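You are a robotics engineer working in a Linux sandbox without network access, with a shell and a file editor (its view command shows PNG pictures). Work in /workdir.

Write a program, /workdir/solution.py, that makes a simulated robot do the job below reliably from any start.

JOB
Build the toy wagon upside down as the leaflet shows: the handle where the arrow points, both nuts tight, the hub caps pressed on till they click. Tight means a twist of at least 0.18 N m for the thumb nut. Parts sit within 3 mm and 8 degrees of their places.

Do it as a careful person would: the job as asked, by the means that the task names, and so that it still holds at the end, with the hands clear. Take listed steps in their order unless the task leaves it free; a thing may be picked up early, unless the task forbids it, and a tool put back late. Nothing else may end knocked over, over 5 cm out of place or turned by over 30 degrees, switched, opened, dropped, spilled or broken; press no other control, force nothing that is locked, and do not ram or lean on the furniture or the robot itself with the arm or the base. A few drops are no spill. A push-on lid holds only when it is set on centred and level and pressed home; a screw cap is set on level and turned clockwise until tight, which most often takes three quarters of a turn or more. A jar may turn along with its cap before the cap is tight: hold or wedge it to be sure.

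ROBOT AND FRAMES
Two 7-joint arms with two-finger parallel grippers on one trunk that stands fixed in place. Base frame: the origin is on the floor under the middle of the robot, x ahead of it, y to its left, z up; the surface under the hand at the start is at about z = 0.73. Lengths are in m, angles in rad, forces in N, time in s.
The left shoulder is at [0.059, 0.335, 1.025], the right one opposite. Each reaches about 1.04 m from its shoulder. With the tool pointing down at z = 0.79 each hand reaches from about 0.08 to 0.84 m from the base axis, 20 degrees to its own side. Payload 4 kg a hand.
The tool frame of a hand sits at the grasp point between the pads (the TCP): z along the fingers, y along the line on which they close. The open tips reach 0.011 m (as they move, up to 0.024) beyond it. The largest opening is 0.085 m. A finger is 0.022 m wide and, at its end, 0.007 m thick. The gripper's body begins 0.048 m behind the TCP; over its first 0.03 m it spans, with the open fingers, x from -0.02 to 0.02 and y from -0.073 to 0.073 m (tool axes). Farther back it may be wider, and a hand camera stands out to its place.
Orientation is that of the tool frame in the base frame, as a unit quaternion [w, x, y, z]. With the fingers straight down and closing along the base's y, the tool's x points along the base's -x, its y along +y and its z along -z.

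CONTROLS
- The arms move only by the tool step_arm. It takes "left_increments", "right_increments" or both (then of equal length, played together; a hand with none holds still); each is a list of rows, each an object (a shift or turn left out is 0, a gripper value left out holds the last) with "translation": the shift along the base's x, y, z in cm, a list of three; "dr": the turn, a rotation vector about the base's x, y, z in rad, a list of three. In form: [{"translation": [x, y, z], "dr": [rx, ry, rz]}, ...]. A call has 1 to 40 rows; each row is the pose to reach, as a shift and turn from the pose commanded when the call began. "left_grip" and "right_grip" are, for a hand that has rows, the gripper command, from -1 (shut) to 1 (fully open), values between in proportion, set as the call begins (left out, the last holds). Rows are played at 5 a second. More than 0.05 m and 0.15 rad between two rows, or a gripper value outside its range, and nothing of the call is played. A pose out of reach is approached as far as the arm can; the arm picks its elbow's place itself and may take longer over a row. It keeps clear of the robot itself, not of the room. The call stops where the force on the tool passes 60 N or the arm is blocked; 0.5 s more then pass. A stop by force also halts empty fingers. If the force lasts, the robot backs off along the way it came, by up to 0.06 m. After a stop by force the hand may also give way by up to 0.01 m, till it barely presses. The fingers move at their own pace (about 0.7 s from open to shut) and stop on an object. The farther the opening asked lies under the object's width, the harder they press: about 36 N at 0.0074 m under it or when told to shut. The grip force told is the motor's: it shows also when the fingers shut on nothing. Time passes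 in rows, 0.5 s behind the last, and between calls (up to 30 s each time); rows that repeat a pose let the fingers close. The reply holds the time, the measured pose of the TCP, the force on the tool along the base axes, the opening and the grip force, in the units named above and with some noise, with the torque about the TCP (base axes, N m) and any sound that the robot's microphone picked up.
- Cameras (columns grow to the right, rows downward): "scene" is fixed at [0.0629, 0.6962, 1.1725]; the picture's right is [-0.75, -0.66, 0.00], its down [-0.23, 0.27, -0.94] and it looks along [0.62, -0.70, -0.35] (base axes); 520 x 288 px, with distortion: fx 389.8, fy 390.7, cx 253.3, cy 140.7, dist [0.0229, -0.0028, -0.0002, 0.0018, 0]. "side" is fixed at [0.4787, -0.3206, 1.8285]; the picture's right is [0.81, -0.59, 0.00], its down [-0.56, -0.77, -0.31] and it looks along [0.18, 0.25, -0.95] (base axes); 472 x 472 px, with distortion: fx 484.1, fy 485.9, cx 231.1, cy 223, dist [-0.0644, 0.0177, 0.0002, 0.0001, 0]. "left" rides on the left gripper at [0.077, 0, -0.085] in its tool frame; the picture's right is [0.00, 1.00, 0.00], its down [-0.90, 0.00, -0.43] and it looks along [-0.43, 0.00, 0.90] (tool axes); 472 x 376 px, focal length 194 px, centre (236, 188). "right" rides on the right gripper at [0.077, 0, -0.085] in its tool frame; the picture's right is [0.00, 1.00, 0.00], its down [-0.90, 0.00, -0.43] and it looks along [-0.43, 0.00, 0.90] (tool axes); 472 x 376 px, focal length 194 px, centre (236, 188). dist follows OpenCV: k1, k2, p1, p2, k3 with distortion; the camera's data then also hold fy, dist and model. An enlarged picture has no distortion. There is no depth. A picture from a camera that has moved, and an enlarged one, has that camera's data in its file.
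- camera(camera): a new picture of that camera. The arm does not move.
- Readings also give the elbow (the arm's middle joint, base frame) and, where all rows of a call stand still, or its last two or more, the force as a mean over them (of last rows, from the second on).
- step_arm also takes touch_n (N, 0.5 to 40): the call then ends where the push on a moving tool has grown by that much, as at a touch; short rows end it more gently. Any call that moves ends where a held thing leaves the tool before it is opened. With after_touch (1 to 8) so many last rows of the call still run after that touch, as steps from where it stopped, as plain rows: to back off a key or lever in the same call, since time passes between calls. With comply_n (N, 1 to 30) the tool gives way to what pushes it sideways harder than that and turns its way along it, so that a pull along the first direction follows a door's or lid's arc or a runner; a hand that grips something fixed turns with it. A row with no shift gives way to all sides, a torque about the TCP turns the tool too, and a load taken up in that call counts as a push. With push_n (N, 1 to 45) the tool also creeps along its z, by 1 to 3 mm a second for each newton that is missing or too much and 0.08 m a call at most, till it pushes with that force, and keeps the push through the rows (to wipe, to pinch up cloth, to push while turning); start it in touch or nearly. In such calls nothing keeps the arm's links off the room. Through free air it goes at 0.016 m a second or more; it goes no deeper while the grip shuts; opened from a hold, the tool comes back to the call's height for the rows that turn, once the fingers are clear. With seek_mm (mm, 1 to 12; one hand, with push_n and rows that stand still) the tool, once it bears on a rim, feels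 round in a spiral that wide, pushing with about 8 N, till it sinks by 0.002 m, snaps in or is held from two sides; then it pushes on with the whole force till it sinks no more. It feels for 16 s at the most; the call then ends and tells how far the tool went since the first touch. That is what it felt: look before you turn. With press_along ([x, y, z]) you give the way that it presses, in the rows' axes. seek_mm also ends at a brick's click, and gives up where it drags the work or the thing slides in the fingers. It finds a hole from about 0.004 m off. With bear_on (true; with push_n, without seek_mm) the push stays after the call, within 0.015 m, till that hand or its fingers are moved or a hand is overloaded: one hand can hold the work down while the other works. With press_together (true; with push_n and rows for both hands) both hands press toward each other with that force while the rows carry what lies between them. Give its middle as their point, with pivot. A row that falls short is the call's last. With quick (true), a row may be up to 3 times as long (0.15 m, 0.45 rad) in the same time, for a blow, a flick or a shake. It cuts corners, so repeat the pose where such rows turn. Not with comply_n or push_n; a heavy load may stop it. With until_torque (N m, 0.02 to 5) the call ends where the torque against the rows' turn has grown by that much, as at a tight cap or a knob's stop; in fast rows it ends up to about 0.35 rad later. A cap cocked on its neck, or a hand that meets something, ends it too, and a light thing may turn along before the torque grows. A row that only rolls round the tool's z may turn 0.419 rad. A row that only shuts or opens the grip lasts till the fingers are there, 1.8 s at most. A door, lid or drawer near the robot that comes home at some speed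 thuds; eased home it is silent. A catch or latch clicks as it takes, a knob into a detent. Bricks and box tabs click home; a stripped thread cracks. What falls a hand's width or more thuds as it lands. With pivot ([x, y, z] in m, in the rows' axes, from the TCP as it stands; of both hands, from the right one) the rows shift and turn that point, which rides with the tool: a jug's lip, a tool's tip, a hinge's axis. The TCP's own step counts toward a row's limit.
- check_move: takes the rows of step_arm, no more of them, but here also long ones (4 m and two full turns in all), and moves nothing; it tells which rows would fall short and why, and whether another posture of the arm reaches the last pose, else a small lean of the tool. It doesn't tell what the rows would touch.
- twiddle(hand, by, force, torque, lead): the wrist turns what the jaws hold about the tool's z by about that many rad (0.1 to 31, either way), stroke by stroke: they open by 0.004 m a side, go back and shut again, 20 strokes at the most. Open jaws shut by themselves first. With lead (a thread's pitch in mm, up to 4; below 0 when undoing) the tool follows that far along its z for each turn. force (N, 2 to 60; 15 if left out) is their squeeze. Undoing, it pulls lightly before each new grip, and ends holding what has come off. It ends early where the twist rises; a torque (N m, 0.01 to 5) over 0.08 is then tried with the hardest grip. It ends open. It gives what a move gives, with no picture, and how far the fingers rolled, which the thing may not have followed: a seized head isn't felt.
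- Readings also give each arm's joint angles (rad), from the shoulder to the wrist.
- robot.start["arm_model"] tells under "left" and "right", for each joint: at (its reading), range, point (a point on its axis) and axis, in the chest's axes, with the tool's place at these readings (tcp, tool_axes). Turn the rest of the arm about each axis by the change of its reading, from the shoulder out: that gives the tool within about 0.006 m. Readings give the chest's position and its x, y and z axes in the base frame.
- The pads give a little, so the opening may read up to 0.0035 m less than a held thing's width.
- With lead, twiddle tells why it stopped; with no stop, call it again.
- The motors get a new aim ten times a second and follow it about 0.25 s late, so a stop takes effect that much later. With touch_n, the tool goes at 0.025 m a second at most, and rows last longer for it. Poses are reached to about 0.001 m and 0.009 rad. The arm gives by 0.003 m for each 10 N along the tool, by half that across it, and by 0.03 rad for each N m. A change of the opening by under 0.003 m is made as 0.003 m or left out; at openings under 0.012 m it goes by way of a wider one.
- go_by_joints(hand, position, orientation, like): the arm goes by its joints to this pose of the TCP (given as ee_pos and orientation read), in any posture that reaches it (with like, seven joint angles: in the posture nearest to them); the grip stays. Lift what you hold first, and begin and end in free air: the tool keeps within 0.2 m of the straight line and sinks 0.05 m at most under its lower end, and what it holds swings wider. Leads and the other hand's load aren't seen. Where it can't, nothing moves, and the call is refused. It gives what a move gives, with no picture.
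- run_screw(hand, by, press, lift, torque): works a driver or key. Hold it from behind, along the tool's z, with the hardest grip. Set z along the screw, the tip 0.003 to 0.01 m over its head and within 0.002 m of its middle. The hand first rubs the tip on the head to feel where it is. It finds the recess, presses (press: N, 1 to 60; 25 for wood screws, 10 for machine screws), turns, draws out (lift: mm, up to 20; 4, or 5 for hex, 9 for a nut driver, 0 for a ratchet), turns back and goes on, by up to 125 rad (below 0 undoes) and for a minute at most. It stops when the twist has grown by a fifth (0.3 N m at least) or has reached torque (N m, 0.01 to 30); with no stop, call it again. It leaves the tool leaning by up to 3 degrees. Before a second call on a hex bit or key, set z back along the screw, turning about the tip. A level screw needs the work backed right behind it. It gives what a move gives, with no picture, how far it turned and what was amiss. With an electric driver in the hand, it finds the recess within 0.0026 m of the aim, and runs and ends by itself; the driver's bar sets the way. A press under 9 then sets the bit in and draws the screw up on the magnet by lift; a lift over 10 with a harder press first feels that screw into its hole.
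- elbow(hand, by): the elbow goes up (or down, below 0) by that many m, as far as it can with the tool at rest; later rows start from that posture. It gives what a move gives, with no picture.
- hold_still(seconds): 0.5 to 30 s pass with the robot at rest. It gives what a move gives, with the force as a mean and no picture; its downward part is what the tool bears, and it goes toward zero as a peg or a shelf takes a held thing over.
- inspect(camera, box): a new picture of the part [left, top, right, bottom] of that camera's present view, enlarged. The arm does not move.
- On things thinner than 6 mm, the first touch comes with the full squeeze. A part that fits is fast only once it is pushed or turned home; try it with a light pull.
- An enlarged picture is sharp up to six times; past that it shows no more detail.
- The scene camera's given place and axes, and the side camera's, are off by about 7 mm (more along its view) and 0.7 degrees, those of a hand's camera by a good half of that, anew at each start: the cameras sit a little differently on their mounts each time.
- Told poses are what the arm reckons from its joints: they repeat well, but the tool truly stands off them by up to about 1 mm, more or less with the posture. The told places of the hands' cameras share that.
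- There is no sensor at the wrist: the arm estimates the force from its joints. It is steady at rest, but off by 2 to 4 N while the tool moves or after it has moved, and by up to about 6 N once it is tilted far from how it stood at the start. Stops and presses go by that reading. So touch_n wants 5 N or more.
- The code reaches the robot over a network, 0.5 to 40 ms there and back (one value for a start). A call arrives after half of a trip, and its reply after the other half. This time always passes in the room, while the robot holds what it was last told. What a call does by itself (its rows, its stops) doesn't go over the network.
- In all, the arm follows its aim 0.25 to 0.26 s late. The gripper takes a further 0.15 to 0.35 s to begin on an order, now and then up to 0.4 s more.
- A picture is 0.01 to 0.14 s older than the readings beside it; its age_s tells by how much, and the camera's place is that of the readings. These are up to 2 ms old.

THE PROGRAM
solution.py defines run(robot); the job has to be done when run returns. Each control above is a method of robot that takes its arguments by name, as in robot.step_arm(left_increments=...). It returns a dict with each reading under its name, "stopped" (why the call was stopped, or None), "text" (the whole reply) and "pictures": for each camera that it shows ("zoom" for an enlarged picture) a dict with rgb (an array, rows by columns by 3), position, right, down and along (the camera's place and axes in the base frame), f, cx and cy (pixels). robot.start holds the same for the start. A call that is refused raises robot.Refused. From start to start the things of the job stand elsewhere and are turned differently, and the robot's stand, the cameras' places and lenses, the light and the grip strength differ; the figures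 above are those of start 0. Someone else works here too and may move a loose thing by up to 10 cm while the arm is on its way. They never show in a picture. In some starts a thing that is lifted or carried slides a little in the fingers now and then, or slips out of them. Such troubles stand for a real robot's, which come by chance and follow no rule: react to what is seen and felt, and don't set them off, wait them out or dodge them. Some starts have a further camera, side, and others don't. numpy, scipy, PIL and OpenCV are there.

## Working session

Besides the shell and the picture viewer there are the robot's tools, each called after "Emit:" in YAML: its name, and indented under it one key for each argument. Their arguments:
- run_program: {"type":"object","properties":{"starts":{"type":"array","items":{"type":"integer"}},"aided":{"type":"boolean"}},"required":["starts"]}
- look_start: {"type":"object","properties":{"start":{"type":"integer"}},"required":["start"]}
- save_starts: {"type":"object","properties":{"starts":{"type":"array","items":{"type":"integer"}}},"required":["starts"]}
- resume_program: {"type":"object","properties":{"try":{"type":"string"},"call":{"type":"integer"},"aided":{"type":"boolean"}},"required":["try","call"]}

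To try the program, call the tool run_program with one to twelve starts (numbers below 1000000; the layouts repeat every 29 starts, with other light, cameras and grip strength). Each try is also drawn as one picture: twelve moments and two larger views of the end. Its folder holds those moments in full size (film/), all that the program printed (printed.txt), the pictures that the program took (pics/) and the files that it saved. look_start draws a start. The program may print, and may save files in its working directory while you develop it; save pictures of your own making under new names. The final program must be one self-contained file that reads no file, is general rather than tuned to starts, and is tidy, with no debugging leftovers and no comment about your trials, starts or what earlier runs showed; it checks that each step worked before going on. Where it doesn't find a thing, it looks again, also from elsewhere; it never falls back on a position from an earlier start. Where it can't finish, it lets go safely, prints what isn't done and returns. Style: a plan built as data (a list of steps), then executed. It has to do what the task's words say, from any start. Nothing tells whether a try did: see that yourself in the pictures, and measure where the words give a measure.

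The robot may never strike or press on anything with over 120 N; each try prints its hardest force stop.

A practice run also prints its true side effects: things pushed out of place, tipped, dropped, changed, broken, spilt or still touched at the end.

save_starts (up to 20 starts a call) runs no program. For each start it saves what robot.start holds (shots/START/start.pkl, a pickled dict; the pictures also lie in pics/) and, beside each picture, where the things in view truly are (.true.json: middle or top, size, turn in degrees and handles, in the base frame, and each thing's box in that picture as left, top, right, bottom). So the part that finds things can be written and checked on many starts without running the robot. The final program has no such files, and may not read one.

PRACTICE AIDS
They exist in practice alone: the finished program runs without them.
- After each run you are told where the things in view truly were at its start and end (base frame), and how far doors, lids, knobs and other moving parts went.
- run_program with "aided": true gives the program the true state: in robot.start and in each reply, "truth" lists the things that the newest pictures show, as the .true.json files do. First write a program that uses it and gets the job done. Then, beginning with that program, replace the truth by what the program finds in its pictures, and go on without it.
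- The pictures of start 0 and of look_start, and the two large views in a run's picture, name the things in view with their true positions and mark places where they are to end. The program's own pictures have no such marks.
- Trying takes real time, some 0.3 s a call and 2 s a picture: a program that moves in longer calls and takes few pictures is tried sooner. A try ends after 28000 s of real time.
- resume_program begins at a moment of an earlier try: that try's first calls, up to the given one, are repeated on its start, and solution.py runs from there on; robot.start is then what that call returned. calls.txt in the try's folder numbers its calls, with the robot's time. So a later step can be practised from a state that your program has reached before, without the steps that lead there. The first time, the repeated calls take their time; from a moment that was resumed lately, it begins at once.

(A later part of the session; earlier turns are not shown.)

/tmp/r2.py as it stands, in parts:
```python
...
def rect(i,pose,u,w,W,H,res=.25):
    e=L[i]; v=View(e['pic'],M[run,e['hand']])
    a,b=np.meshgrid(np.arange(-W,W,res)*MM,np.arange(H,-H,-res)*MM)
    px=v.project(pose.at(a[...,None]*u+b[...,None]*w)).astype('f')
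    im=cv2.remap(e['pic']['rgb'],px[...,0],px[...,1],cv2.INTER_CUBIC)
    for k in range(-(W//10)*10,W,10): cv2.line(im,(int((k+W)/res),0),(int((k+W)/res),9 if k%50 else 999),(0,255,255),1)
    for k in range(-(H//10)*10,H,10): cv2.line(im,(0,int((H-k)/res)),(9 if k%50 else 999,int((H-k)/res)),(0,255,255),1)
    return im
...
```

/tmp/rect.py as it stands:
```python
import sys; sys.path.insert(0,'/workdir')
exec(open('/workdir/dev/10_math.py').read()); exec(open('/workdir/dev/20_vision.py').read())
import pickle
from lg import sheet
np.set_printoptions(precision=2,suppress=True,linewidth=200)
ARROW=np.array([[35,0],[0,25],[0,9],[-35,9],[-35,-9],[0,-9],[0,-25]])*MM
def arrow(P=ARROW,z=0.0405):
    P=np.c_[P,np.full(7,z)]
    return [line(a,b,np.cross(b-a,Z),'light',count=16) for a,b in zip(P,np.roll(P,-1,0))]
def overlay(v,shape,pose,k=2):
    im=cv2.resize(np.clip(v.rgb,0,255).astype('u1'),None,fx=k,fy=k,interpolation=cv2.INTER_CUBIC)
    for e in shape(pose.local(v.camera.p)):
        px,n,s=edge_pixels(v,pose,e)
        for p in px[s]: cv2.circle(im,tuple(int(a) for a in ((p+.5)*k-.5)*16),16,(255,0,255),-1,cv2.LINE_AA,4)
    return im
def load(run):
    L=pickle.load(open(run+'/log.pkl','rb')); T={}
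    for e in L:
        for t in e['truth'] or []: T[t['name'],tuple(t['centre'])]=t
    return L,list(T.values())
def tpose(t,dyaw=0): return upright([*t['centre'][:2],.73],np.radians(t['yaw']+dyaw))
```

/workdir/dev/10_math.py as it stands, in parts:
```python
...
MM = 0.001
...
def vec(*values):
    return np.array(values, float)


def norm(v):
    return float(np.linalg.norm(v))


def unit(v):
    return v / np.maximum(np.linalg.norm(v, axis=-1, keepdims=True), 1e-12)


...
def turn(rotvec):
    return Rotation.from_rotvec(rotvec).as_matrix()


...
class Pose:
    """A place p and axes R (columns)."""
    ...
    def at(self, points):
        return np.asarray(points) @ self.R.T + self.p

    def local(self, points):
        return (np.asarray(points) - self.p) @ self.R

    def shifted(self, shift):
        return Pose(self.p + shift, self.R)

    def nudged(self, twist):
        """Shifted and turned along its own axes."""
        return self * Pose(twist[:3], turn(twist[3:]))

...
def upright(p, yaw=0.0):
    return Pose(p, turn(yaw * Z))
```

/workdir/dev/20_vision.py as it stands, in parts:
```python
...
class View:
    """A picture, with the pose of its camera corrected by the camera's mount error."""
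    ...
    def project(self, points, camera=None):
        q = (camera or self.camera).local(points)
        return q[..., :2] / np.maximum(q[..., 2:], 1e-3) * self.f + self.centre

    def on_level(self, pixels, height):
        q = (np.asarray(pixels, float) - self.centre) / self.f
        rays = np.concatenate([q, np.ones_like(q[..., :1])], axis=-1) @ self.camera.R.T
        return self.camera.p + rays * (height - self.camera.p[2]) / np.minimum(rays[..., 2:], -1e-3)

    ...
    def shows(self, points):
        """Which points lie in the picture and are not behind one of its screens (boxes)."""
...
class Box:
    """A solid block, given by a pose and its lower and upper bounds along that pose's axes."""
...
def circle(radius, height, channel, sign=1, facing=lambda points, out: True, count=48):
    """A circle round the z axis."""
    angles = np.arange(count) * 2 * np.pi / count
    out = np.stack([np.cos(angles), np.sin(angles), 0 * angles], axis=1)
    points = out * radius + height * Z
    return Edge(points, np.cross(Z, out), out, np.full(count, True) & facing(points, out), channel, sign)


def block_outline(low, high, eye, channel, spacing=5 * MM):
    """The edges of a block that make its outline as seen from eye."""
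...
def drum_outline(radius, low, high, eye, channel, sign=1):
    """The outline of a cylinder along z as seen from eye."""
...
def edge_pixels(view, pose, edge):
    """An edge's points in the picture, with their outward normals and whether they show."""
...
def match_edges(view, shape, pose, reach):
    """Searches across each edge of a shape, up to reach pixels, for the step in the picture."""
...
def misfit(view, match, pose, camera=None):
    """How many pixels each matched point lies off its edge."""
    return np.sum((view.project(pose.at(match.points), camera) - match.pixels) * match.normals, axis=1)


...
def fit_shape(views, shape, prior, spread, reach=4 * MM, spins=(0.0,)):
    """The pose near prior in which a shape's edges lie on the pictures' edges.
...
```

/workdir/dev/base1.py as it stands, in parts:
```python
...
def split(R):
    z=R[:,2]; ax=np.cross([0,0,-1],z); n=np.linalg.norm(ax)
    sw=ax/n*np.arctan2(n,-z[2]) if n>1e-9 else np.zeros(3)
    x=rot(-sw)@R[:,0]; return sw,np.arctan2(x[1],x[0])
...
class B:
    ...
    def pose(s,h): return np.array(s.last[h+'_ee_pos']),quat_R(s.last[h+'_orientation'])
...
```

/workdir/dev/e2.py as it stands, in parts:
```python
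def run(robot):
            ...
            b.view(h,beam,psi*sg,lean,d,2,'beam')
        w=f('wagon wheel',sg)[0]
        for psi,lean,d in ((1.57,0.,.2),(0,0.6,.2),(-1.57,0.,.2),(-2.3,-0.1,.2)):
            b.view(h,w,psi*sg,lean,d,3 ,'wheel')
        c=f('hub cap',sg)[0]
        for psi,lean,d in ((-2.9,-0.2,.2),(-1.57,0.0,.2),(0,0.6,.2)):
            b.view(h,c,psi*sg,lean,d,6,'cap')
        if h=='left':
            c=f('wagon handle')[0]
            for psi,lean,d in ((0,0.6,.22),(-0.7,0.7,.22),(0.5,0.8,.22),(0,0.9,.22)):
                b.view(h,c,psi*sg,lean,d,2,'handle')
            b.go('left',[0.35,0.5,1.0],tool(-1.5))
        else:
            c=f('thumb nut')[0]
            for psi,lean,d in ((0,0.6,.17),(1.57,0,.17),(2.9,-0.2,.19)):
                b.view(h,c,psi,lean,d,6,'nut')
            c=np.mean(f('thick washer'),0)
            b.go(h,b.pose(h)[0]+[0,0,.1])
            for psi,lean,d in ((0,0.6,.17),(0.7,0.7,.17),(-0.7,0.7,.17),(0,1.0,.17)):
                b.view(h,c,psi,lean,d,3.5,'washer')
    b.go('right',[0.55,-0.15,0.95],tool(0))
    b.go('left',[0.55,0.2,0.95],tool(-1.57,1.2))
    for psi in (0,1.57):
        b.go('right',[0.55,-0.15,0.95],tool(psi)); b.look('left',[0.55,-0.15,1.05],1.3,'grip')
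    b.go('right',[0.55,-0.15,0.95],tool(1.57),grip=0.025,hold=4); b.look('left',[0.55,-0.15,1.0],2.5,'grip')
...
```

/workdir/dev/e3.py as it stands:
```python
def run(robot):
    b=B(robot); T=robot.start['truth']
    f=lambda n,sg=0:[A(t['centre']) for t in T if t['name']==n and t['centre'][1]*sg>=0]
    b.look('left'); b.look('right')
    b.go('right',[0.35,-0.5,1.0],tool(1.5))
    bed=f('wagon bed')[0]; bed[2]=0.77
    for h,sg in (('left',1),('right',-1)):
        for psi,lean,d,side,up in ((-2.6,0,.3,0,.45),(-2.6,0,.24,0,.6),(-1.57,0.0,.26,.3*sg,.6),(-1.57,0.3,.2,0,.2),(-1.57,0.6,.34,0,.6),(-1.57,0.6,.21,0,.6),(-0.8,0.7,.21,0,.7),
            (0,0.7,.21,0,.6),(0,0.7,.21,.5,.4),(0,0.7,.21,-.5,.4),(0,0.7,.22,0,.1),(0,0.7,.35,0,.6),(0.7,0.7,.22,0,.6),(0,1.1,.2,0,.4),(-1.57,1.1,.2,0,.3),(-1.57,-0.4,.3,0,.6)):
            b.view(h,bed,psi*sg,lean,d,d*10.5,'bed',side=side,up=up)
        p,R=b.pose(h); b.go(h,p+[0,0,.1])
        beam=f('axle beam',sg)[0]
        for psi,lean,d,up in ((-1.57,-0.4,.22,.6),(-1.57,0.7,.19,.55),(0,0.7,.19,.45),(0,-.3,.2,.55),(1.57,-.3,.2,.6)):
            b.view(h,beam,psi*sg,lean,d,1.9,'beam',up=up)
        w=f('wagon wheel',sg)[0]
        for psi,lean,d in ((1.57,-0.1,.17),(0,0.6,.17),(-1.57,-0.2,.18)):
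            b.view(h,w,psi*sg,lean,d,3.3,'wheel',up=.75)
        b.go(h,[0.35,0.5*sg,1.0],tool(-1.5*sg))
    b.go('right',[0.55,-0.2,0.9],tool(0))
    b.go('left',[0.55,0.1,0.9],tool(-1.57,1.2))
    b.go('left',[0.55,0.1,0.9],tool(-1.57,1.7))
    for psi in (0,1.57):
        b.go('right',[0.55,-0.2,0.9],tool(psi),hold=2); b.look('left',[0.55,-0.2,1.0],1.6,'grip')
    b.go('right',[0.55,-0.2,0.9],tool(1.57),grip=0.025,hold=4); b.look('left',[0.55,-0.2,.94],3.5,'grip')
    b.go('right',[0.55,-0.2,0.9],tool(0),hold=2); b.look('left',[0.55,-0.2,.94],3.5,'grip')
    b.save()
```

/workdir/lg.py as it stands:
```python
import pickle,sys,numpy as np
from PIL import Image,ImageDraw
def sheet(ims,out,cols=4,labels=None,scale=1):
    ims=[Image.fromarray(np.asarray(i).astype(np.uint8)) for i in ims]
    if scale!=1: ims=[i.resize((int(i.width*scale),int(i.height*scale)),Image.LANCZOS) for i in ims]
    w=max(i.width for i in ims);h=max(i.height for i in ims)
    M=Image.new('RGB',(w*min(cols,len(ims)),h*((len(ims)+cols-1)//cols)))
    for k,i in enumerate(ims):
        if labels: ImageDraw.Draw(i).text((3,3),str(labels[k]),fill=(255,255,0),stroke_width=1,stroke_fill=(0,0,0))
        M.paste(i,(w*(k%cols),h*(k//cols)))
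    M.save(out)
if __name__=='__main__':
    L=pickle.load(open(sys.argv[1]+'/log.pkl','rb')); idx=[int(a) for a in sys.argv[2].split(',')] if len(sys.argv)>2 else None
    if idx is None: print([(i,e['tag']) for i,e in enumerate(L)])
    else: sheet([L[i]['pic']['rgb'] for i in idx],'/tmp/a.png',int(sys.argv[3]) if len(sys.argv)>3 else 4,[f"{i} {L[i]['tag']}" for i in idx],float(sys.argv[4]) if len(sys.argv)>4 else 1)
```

View /tmp/a.png

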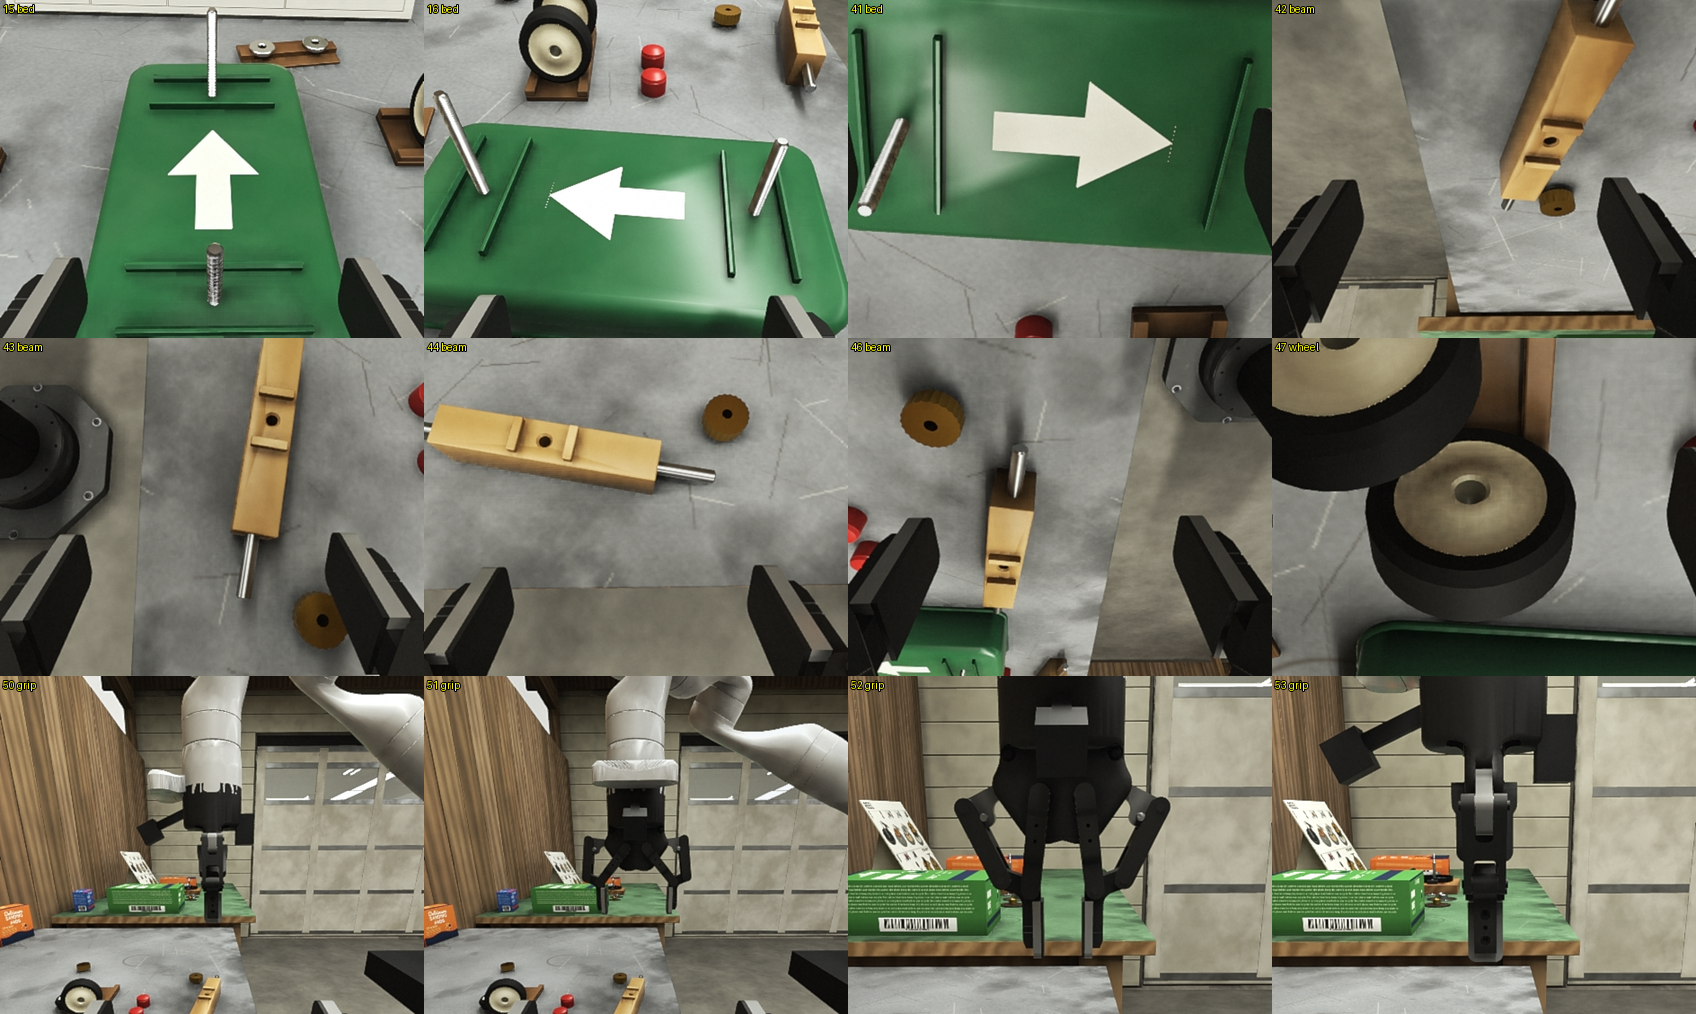

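```bash
cd /workdir; cat > /tmp/geo.py <<'E'
exec(open('/tmp/rect.py').read())
G0=dict(aL=35,aT=-35,aW=25,aS=9,aX=0,aZ=40.5,bL=64,bW=12,bH=32,bhole=3.3,hx=71,hend=84,hW=12,hT=10,hhole=3.3,hbar=-78.5,hbr=6,hbl=33,
  wR=29,wT=6.5,wH=9,wF=26.5,whub=20.5,whz=9,wZ=34,cR=11,cH=16,cr=10,cZ=18,nR=13.5,nH=15,nhole=3.1,sR=11.2,sZ=12,shole=3.5,bias=0,rZ=83,fZ=97,boltx=70,boltr=3,axz=20,axr=3.3,axl=97)
def shapes(G):
    g={k:v*MM for k,v in G.items()}; g=type('g',(),g)
    def bed(eye):
        P=np.array([[g.aL,0],[g.aX,g.aW],[g.aX,g.aS],[g.aT,g.aS],[g.aT,-g.aS],[g.aX,-g.aS],[g.aX,-g.aW]])
        return arrow(P,g.aZ)
    def beam(eye):
        E=block_outline(vec(-g.bL,-g.bW,0),vec(g.bL,g.bW,g.bH),eye,'warm',spacing=1)
        return E
    def handle(eye):
        E=block_outline(vec(-.07,-g.hW,0),vec(g.hend,g.hW,g.hT),eye,'warm',spacing=1)
        E=[e for e in E if e.points[:,0].max()>-.069]
        c=circle(g.hhole,g.hT,'light',-1,count=24); E.append(c._replace(points=c.points+g.hx*X))
        F=Pose([g.hbar,0,g.hbr],turn(np.pi/2*X))
        for e in drum_outline(g.hbr,-g.hbl,g.hbl,F.local(eye),'red'):
            E.append(e._replace(points=F.at(e.points),along=e.along@F.R.T,out=e.out@F.R.T,facing=e.facing&(np.abs(e.points[:,2])>.016)))
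        return E
    def wheel(eye):
        s=np.sign(eye[2]); E=drum_outline(g.wR,-g.wT,g.wT,eye,'light',-1)
        E.append(circle(g.whub,s*g.whz,'light',facing=lambda p,o:abs(eye[2])>.25*norm(eye))); return E
    def cap(eye): return drum_outline(g.cR,0,g.cH,eye,'red')
    def nut(eye): return drum_outline(g.nR,0,g.nH,eye,'warm')+[circle(g.nhole,g.nH,'light',-1,count=24)]
    def washer(eye): return drum_outline(g.sR,g.sZ-.004,g.sZ,eye,'warm',-1)
    return dict(bed=bed,beam=beam,handle=handle,wheel=wheel,cap=cap,nut=nut,washer=washer)
NAME=dict(bed=('wagon bed',90),beam=('axle beam',0),handle=('wagon handle',-90),wheel=('wagon wheel',0),cap=('hub cap',0),nut=('thumb nut',0),washer=('thick washer',0))
def finger_screens(tool,w):
    return [Box([-.013,s*(w/2-.001),-.1],[.013,s*(w/2+.014),.014],tool) for s in (1,-1)]+[Box([-.02,s*(w/2-.001),-.1],[.02,s*(w/2+.04),-.025],tool) for s in (1,-1)]
def body(tag,x,G):
    p=upright([x[0],x[1],.73+x[2]],x[3])
    return p*Pose([0,0,G['wZ']*MM],turn(np.pi/2*X)) if tag=='wheel' else p
if __name__=='__main__':
    obs=[]; objs={}; mounts={}
    try: M=pickle.load(open('/tmp/mounts2.pkl','rb')); G0.update(M['G'])
    except Exception: M=pickle.load(open('/tmp/mounts.pkl','rb')); M['runs/005_start11','right']=np.zeros(6)
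    ims=[]; lab=[]
    for run in ('runs/004_start9','runs/004_start6','runs/005_start11'):
        L,_=load(run)
        for i,e in enumerate(L):
            if e['tag'] not in NAME or (run.endswith('11') and i>=47): continue
            tag=e['tag']; v=View(e['pic'],M[run,e['hand']]); v.screens=finger_screens(Pose(*e['pose']),.085); mounts[run,e['hand']]=M[run,e['hand']]
            c=v.on_level([v.size/2],.745)[0]; cand=[t for t in e['truth'] if t['name']==NAME[tag][0]]
            if not cand: continue
            t=min(cand,key=lambda t:norm(t['centre']-c)); key=(run,tag,tuple(t['centre']))
            x=vec(*t['centre'][:2],0,np.radians(t['yaw']+NAME[tag][1])); sh=shapes(G0)[tag]
            f=fit_shape([v],sh,body(tag,x,G0),[.004,.004,.004,.01,.01,.03],reach=.006)
            if f.support<.55: print('skip',run,i,tag,round(f.support,2)); continue
            eye=f.pose.local(v.camera.p); seen=np.concatenate([edge_pixels(v,f.pose,ed)[2] for ed in sh(eye)])
            m=match_edges(v,sh,f.pose,4); light=np.concatenate([np.full(len(ed.points),ed.sign*(ed.channel=='light')) for ed in sh(eye)])[seen]
            objs[key]=x; obs.append((key,(run,e['hand']),v,m,seen,eye,light,i))
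    print(len(obs))
    free=sys.argv[1].split(','); ok=list(objs); mk=list(mounts); nG=len(free); nm=len(mk)
    def unpack(x):
        G=dict(G0); G.update({k:G0[k]+x[j]*1e3 for j,k in enumerate(free)})
        return G,dict(zip(mk,x[nG:nG+6*nm].reshape(-1,6))),dict(zip(ok,x[nG+6*nm:nG+6*nm+4*len(ok)].reshape(-1,4))),x[nG+6*nm+4*len(ok):].reshape(-1,4)
    def one(o,G,Mo,O,dv,S):
        key,mkey,v,m,seen,eye,light,i=o
        pts=np.concatenate([ed.points for ed in S[key[1]](eye)])[seen]
        r=misfit(v,m._replace(points=pts),body(key[1],O[key],G),v.told.nudged(Mo[mkey]).shifted(dv[:3]))+light*dv[3]*1e3
        r=r*m.found; return r/np.sqrt(1+np.abs(r)/.5)*.7
    def res(x):
        G,Mo,O,D=unpack(x); S=shapes(G)
        return [one(o,G,Mo,O,d,S) for o,d in zip(obs,D)]+[(D/[.0003,.0003,.0003,.0007]).ravel(),np.concatenate([(O[k]-objs[k])/[.0007,.0007,.0004,.007] for k in ok]),x[:nG]/.005]
    x=np.r_[np.zeros(nG),np.concatenate([mounts[k] for k in mk]),np.concatenate([objs[k] for k in ok]),np.zeros(4*len(obs))]
    from scipy.sparse import lil_matrix
    r0=res(x); S=lil_matrix((sum(map(len,r0)),len(x))); a=0
    for j,o in enumerate(obs):
        b=a+len(r0[j]); S[a:b,:nG]=1; k=nG+6*mk.index(o[1]); S[a:b,k:k+6]=1; k=nG+6*nm+4*ok.index(o[0]); S[a:b,k:k+4]=1; k=nG+6*nm+4*len(ok)+4*j; S[a:b,k:k+4]=1; a=b
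    for j in range(4*len(obs)): S[a+j,nG+6*nm+4*len(ok)+j]=1
    a+=4*len(obs)
    for j in range(4*len(ok)): S[a+j,nG+6*nm+j]=1
    a+=4*len(ok)
    for j in range(nG): S[a+j,j]=1
    from scipy.optimize._numdiff import approx_derivative
    F=lambda x:np.concatenate(res(x))
    for it in range(9):
        J=approx_derivative(F,x,method='2-point',abs_step=1e-6,sparsity=S.tocsr()); x=x-np.linalg.solve((J.T@J).toarray(),J.T@F(x))
    G,Mo,O,D=unpack(x); print({k:round(float(G[k]),2) for k in free})
    for k in mk: print(k,Mo[k][:3]*1e3,np.degrees(Mo[k][3:]))
    print('view shifts rms',D.std(0)*1e3,'mean',D.mean(0)*1e3); dd=np.array([O[k]-objs[k] for k in ok]); print('obj-truth',dd.mean(0)*1e3,dd.std(0)*1e3)
    rr=res(x); print({t:round(float(np.concatenate([r for r,o in zip(rr,obs) if o[0][1]==t]).std()),2) for t in NAME})
    Mo['G']=G; Mo['O']=O; pickle.dump(Mo,open('/tmp/mounts2.pkl','wb'))
    S=shapes(G); done={}
    for o,d in zip(obs,D):
        t=o[0][1]; done[t]=done.get(t,0)+1
        if done[t] in (1,3) and t!='bed':
            o[2].camera=o[2].told.nudged(Mo[o[1]]).shifted(d[:3]); ims.append(overlay(o[2],S[t],body(t,O[o[0]],G),1))
    sheet(ims,'/tmp/a.png',4)
E
time python3 /tmp/geo.py aL,aT,aW,aS,aX,aZ,bL,bW,bH,hx,hend,hW,hT,hhole,hbar,hbr,hbl,wR,wT,whub,whz,wZ,cR,cH,nR,nH,nhole,sR,sZ >/dev/null;  python3 /tmp/geo.py aL,aT,aW,aS,aX,aZ,bL,bW,bH,hx,hend,hW,hT,hhole,hbar,hbr,hbl,wR,wT,whub,whz,wZ,cR,cH,nR,nH,nhole,sR,sZ
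```

```text
skip runs/004_start9 18 wheel 0.54
skip runs/004_start9 44 wheel 0.54
skip runs/004_start9 51 nut 0.45
skip runs/004_start6 18 wheel 0.52
skip runs/004_start6 44 wheel 0.5
skip runs/004_start6 51 nut 0.44
skip runs/004_start6 52 nut 0.49
skip runs/004_start6 54 washer 0.48
skip runs/005_start11 24 wheel 0.54
146
{'aL': 35.85, 'aT': -34.72, 'aW': 25.63, 'aS': 9.3, 'aX': -0.03, 'aZ': 40.61, 'bL': 63.7, 'bW': 11.77, 'bH': 29.56, 'hx': 71.62, 'hend': 85.01, 'hW': 12.01, 'hT': 10.84, 'hhole': 3.23, 'hbar': -78.42, 'hbr': 5.59, 'hbl': 32.7, 'wR': 28.83, 'wT': 6.65, 'whub': 21.12, 'whz': 7.95, 'wZ': 33.77, 'cR': 10.94, 'cH': 14.09, 'nR': 13.77, 'nH': 14.79, 'nhole': 3.18, 'sR': 11.34, 'sZ': 12.9}
('runs/004_start9', 'left') [-1.86  3.83  2.96] [-0.07 -0.19 -0.6 ]
('runs/004_start9', 'right') [0.7  0.85 2.96] [-0.08  0.08  0.1 ]
('runs/004_start6', 'left') [-8.84  1.71  1.86] [-0.43 -0.34  0.16]
('runs/004_start6', 'right') [-8.06 -3.52 -6.11] [ 0.08  0.09 -0.25]
('runs/005_start11', 'left') [-0.7  -1.21 -1.16] [0.28 0.14 0.05]
('runs/005_start11', 'right') [ 1.59 -2.56  3.12] [-0.47  0.15  0.53]
view shifts rms [0.15 0.16 0.07 0.11] mean [-0.    0.01 -0.01  0.01]
obj-truth [ 0.14 -0.34  0.1   0.03] [0.33 0.41 0.19 3.9 ]
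{'bed': 0.07, 'beam': 0.22, 'handle': 0.2, 'wheel': 0.18, 'cap': 0.28, 'nut': 0.45, 'washer': 0.38}
real	0m31.942s
user	0m30.392s
sys	0m0.782s
```

View /tmp/a.png

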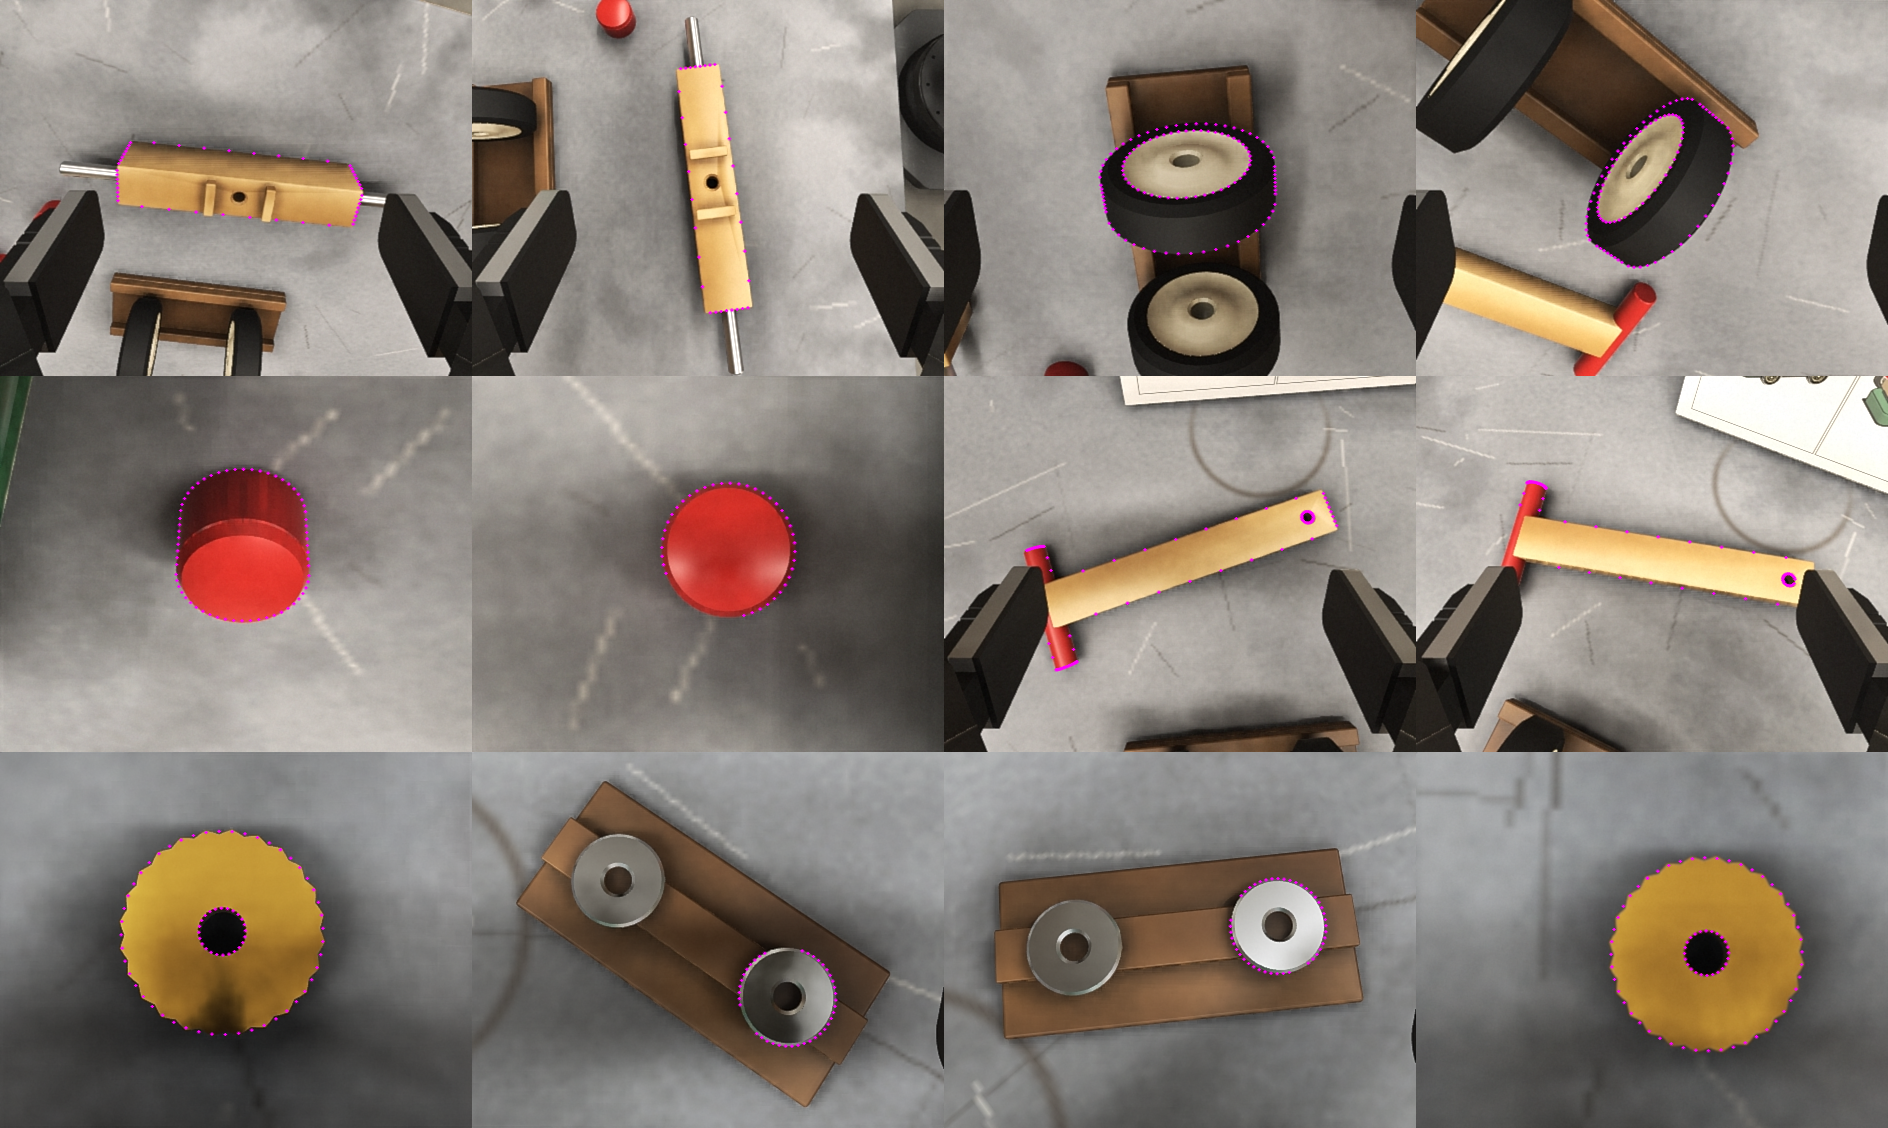

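```bash
cd /workdir; python3 - <<'E'
s=open('/tmp/geo.py').read()
s=s.replace("axl=97)","axl=97,fx=70,rx=-70,fy=0,ry=0,bhr=3.3,bhz=29,bchr=4.5,cZ=18,cr=10,whole=4.5,wholez=9,shz=12,rbx=70,rbh=43.5,rbw=15.5,rbl=40)".replace("cZ=18,cr=10,",""))
s=s.replace("def shapes(G):",'''def placed(E,F): return [e._replace(points=F.at(e.points),along=e.along@F.R.T,out=e.out@F.R.T) for e in E]
def shapes(G):''')
s=s.replace("        return arrow(P,g.aZ)\n","""        E=arrow(P,g.aZ)
        for x,y,z in ((g.fx,g.fy,g.fZ),(g.rx,g.ry,g.rZ)):
            F=Pose([x,y,0]); D=drum_outline(g.boltr,.041,z,F.local(eye),'green',-1); E+=placed(D[1:],F)
        return E
""")
s=s.replace("""spacing=1)
        return E
    def handle""","""spacing=1)
        E.append(circle(g.bhr,g.bhz,'light',-1,count=24,facing=lambda p,o:eye[2]>.8*norm(eye)))
        F=Pose([0,0,g.axz],turn(np.pi/2*Y))
        for a,b,k in ((.066,g.axl,1),(-g.axl,-.066,0)):
            D=drum_outline(g.axr,a,b,F.local(eye),'light',0); E+=placed([D[k]]+D[2:],F)
        return E
    def handle""")
s=s.replace("def cap(eye): return drum_outline(g.cR,0,g.cH,eye,'red')","def cap(eye): return drum_outline(g.cR,0,g.cH,eye,'red')+[circle(g.cr,g.cZ,'light',facing=lambda p,o:(np.sum(unit(eye-p)*o,1)>.2))]")
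s=s.replace("norm(eye))); return E","norm(eye))); E.append(circle(g.whole,s*g.wholez,'light',0,count=24,facing=lambda p,o:abs(eye[2])>.25*norm(eye))); return E")
s=s.replace("if f.support<.55:","if f.support<.3:").replace("m=match_edges(v,sh,f.pose,4)","m=match_edges(v,sh,f.pose,int(sys.argv[2]))")
s=s.replace("if done[t] in (1,3) and t!='bed':","if (t,done[t]) in (('bed',2),('bed',4),('bed',9),('beam',2),('beam',4),('wheel',1),('wheel',3),('cap',2)):")
open('/tmp/geo.py','w').write(s)
E
P=aL,aT,aW,aS,aX,aZ,bL,bW,bH,hx,hend,hW,hT,hhole,hbar,hbr,hbl,wR,wT,whub,whz,wZ,cR,cH,nR,nH,nhole,sR,sZ,fx,rx,fy,ry,fZ,rZ,boltr,bhr,bhz,axz,axr,axl,cr,cZ,whole,wholez
python3 /tmp/geo.py $P 8 |grep aL;python3 /tmp/geo.py $P 5 |grep aL;  python3 /tmp/geo.py $P 3 | grep -v skip
```

```text
{'aL': 35.87, 'aT': -34.72, 'aW': 25.63, 'aS': 9.3, 'aX': -0.02, 'aZ': 40.53, 'bL': 63.68, 'bW': 11.75, 'bH': 29.66, 'hx': 71.67, 'hend': 85.06, 'hW': 12.01, 'hT': 10.72, 'hhole': 3.23, 'hbar': -78.46, 'hbr': 5.59, 'hbl': 32.73, 'wR': 28.76, 'wT': 7.01, 'whub': 21.12, 'whz': 7.87, 'wZ': 33.76, 'cR': 10.94, 'cH': 14.13, 'nR': 13.68, 'nH': 14.55, 'nhole': 3.17, 'sR': 11.34, 'sZ': 12.79, 'fx': 70.24, 'rx': -69.61, 'fy': 0.14, 'ry': 0.11, 'fZ': 95.65, 'rZ': 83.55, 'boltr': 3.03, 'bhr': 3.32, 'bhz': 28.38, 'axz': 18.32, 'axr': 1.47, 'axl': 97.27, 'cr': 9.79, 'cZ': 15.2, 'whole': 4.28, 'wholez': 7.87}
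{'aL': 35.88, 'aT': -34.72, 'aW': 25.64, 'aS': 9.3, 'aX': -0.02, 'aZ': 40.54, 'bL': 63.69, 'bW': 11.77, 'bH': 29.68, 'hx': 71.68, 'hend': 85.07, 'hW': 12.01, 'hT': 10.71, 'hhole': 3.23, 'hbar': -78.48, 'hbr': 5.6, 'hbl': 32.73, 'wR': 28.76, 'wT': 7.01, 'whub': 21.12, 'whz': 7.86, 'wZ': 33.76, 'cR': 10.94, 'cH': 14.09, 'nR': 13.74, 'nH': 14.74, 'nhole': 3.17, 'sR': 11.36, 'sZ': 12.74, 'fx': 70.23, 'rx': -69.6, 'fy': 0.15, 'ry': 0.11, 'fZ': 95.69, 'rZ': 83.55, 'boltr': 3.03, 'bhr': 3.32, 'bhz': 28.44, 'axz': 19.81, 'axr': 1.11, 'axl': 96.64, 'cr': 9.97, 'cZ': 15.31, 'whole': 4.38, 'wholez': 7.87}
155
{'aL': 35.87, 'aT': -34.72, 'aW': 25.63, 'aS': 9.3, 'aX': -0.03, 'aZ': 40.56, 'bL': 63.69, 'bW': 11.8, 'bH': 29.61, 'hx': 71.67, 'hend': 85.06, 'hW': 12.01, 'hT': 10.7, 'hhole': 3.23, 'hbar': -78.45, 'hbr': 5.6, 'hbl': 32.72, 'wR': 28.77, 'wT': 7.0, 'whub': 21.12, 'whz': 7.86, 'wZ': 33.75, 'cR': 10.94, 'cH': 14.08, 'nR': 13.81, 'nH': 14.8, 'nhole': 3.17, 'sR': 11.37, 'sZ': 12.66, 'fx': 70.22, 'rx': -69.61, 'fy': 0.14, 'ry': 0.11, 'fZ': 95.69, 'rZ': 83.58, 'boltr': 3.03, 'bhr': 3.31, 'bhz': 28.4, 'axz': 20.37, 'axr': 0.9, 'axl': 96.53, 'cr': 9.97, 'cZ': 15.31, 'whole': 4.39, 'wholez': 7.87}
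('runs/004_start9', 'left') [-1.14  4.45  2.84] [ 0.08 -0.36 -0.54]
('runs/004_start9', 'right') [0.47 1.18 2.88] [-0.    0.14  0.17]
('runs/004_start6', 'left') [-8.43  2.48  1.74] [-0.25 -0.42  0.28]
('runs/004_start6', 'right') [-8.17 -3.29 -6.19] [ 0.15  0.15 -0.12]
('runs/005_start11', 'left') [-0.43 -1.22 -1.13] [0.27 0.09 0.01]
('runs/005_start11', 'right') [ 1.3  -2.4   2.92] [-0.43  0.2   0.53]
view shifts rms [0.16 0.21 0.1  0.16] mean [-0.    0.01 -0.01  0.01]
obj-truth [ 0.09 -0.3   0.12 -0.56] [0.32 0.46 0.21 4.79]
{'bed': 0.12, 'beam': 0.32, 'handle': 0.2, 'wheel': 0.24, 'cap': 0.25, 'nut': 0.37, 'washer': 0.36}
```

View /tmp/a.png

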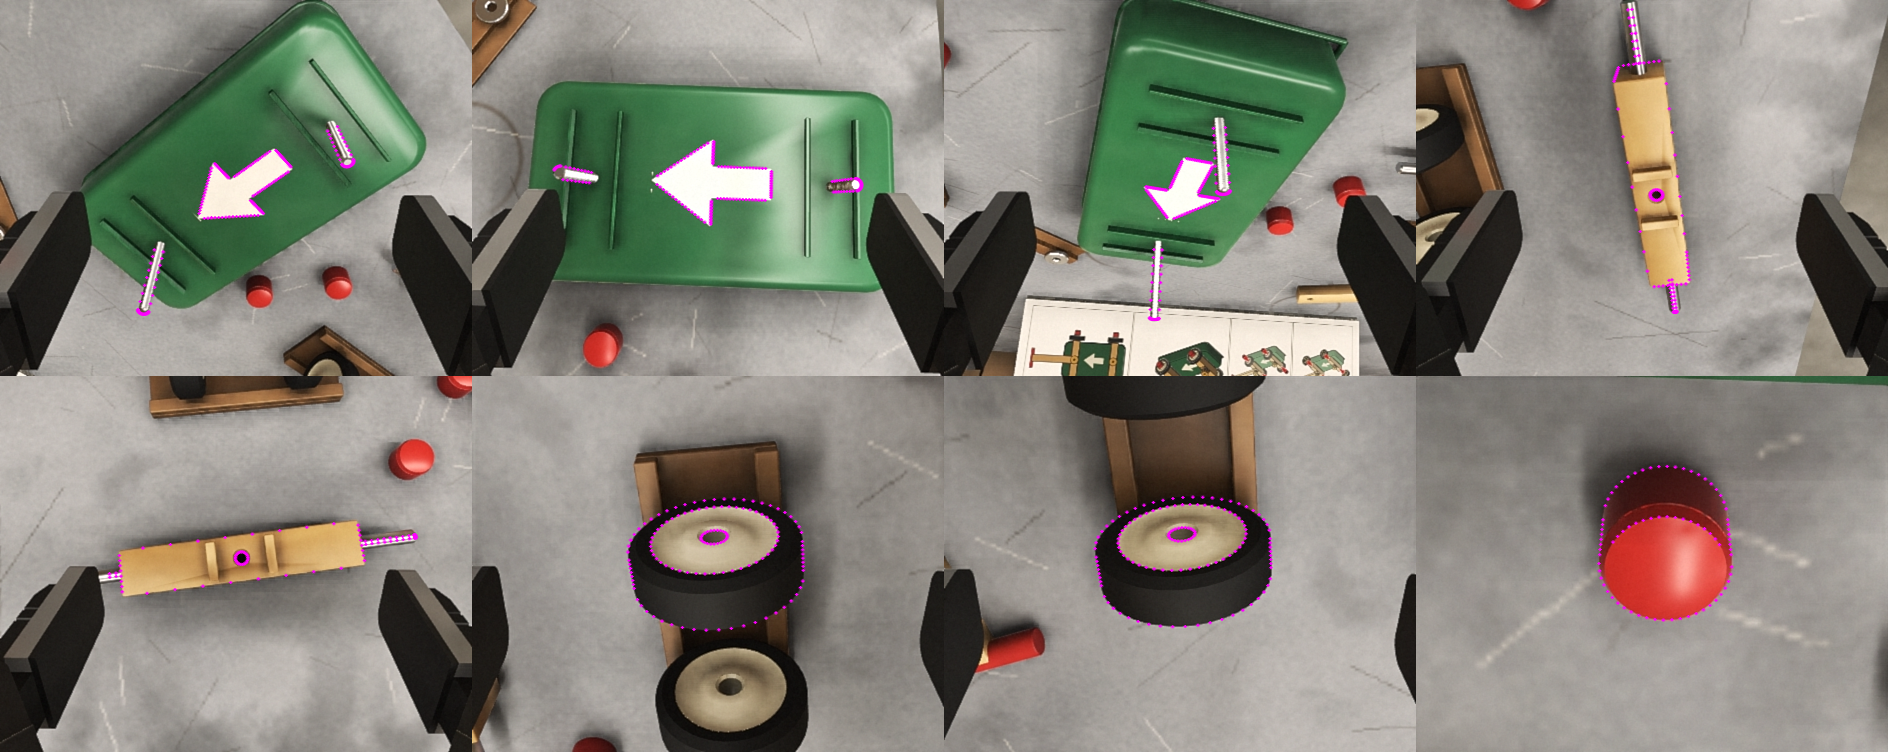

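```bash
cd /workdir; cat > /tmp/col.py <<'E'
exec(open('/tmp/rect.py').read())
import json
S={}; tabs=[]; ims=[]
for s in range(20):
    st=pickle.load(open(f'shots/{s}/start.pkl','rb'))
    for h in ('left','right'):
        v=View(st['pictures'][h]); T=json.load(open(f'shots/{s}/pics/000_{h}.true.json'))['things']
        g=np.stack(np.meshgrid(np.arange(.5,.7,.01),np.arange(-.4,.4,.01),[.73]),-1).reshape(-1,3); g=g[v.shows(g)]
        px=v.project(g).round().astype(int); c=v.rgb[px[:,1],px[:,0]]; c=c[(c.min(1)>.6*c.max(1))&(c.max(1)>60)]
        tab=np.median(c,0); tabs.append(tab); im=v.rgb/tab*150
        for t in T:
            offs={'axle beam':[(.04,0,.03),(-.04,0,.03)],'wagon handle':[(0,0,.011),(0,-.04,.011)],'hub cap':[(0,0,.016)],'thumb nut':[(0,.008,.015),(0,-.008,.015)],'wagon bed':[(.04,0,.04),(-.04,0,.04)],'wagon wheel':[(0,0,.062)],'thick washer':[(0,.016,.004),(0,-.016,.004)]}[t['name']]
            for o in offs:
                p=v.project(tpose(t).at(o)).round().astype(int)
                if 0<p[0]<471 and 0<p[1]<225: S.setdefault(t['name'],[]).append(im[p[1],p[0]])
        if h=='right' and s<12: ims.append(np.clip(im,0,255)[110:290,100:420])
tabs=np.array(tabs); print('table',np.percentile(tabs,[0,50,100],axis=0).ravel(),np.percentile(tabs[:,0]/tabs[:,2],[0,50,100]))
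for k,c in S.items():
    c=np.array(c); q=[3,10,50,90,97]; print(k,len(c),'max',np.percentile(c.max(1),q),'G/R',np.percentile(c[:,1]/c[:,0],q),'B/R',np.percentile(c[:,2]/c[:,0],q))
sheet(ims,'/tmp/a.png',4,None,1.3)
E
python3 /tmp/col.py
```

```text
table [123.5  124.   117.   152.75 156.   152.   209.   208.   216.  ] [0.87 1.02 1.15]
axle beam 122 max [182.4  186.02 208.99 229.21 235.83] G/R [0.79 0.8  0.83 0.9  0.95] B/R [0.45 0.46 0.52 0.63 0.7 ]
hub cap 125 max [154.32 170.7  199.06 233.46 245.95] G/R [0.25 0.26 0.34 0.53 0.68] B/R [0.21 0.23 0.31 0.52 0.65]
thumb nut 71 max [ 66.63  71.71  88.36 137.66 158.98] G/R [0.59 0.62 0.68 0.95 1.  ] B/R [0.21 0.24 0.32 0.9  1.01]
wagon bed 37 max [ 96.43 102.35 112.94 124.53 127.5 ] G/R [1.03 1.79 2.01 2.18 2.26] B/R [0.93 1.18 1.24 1.33 1.35]
```

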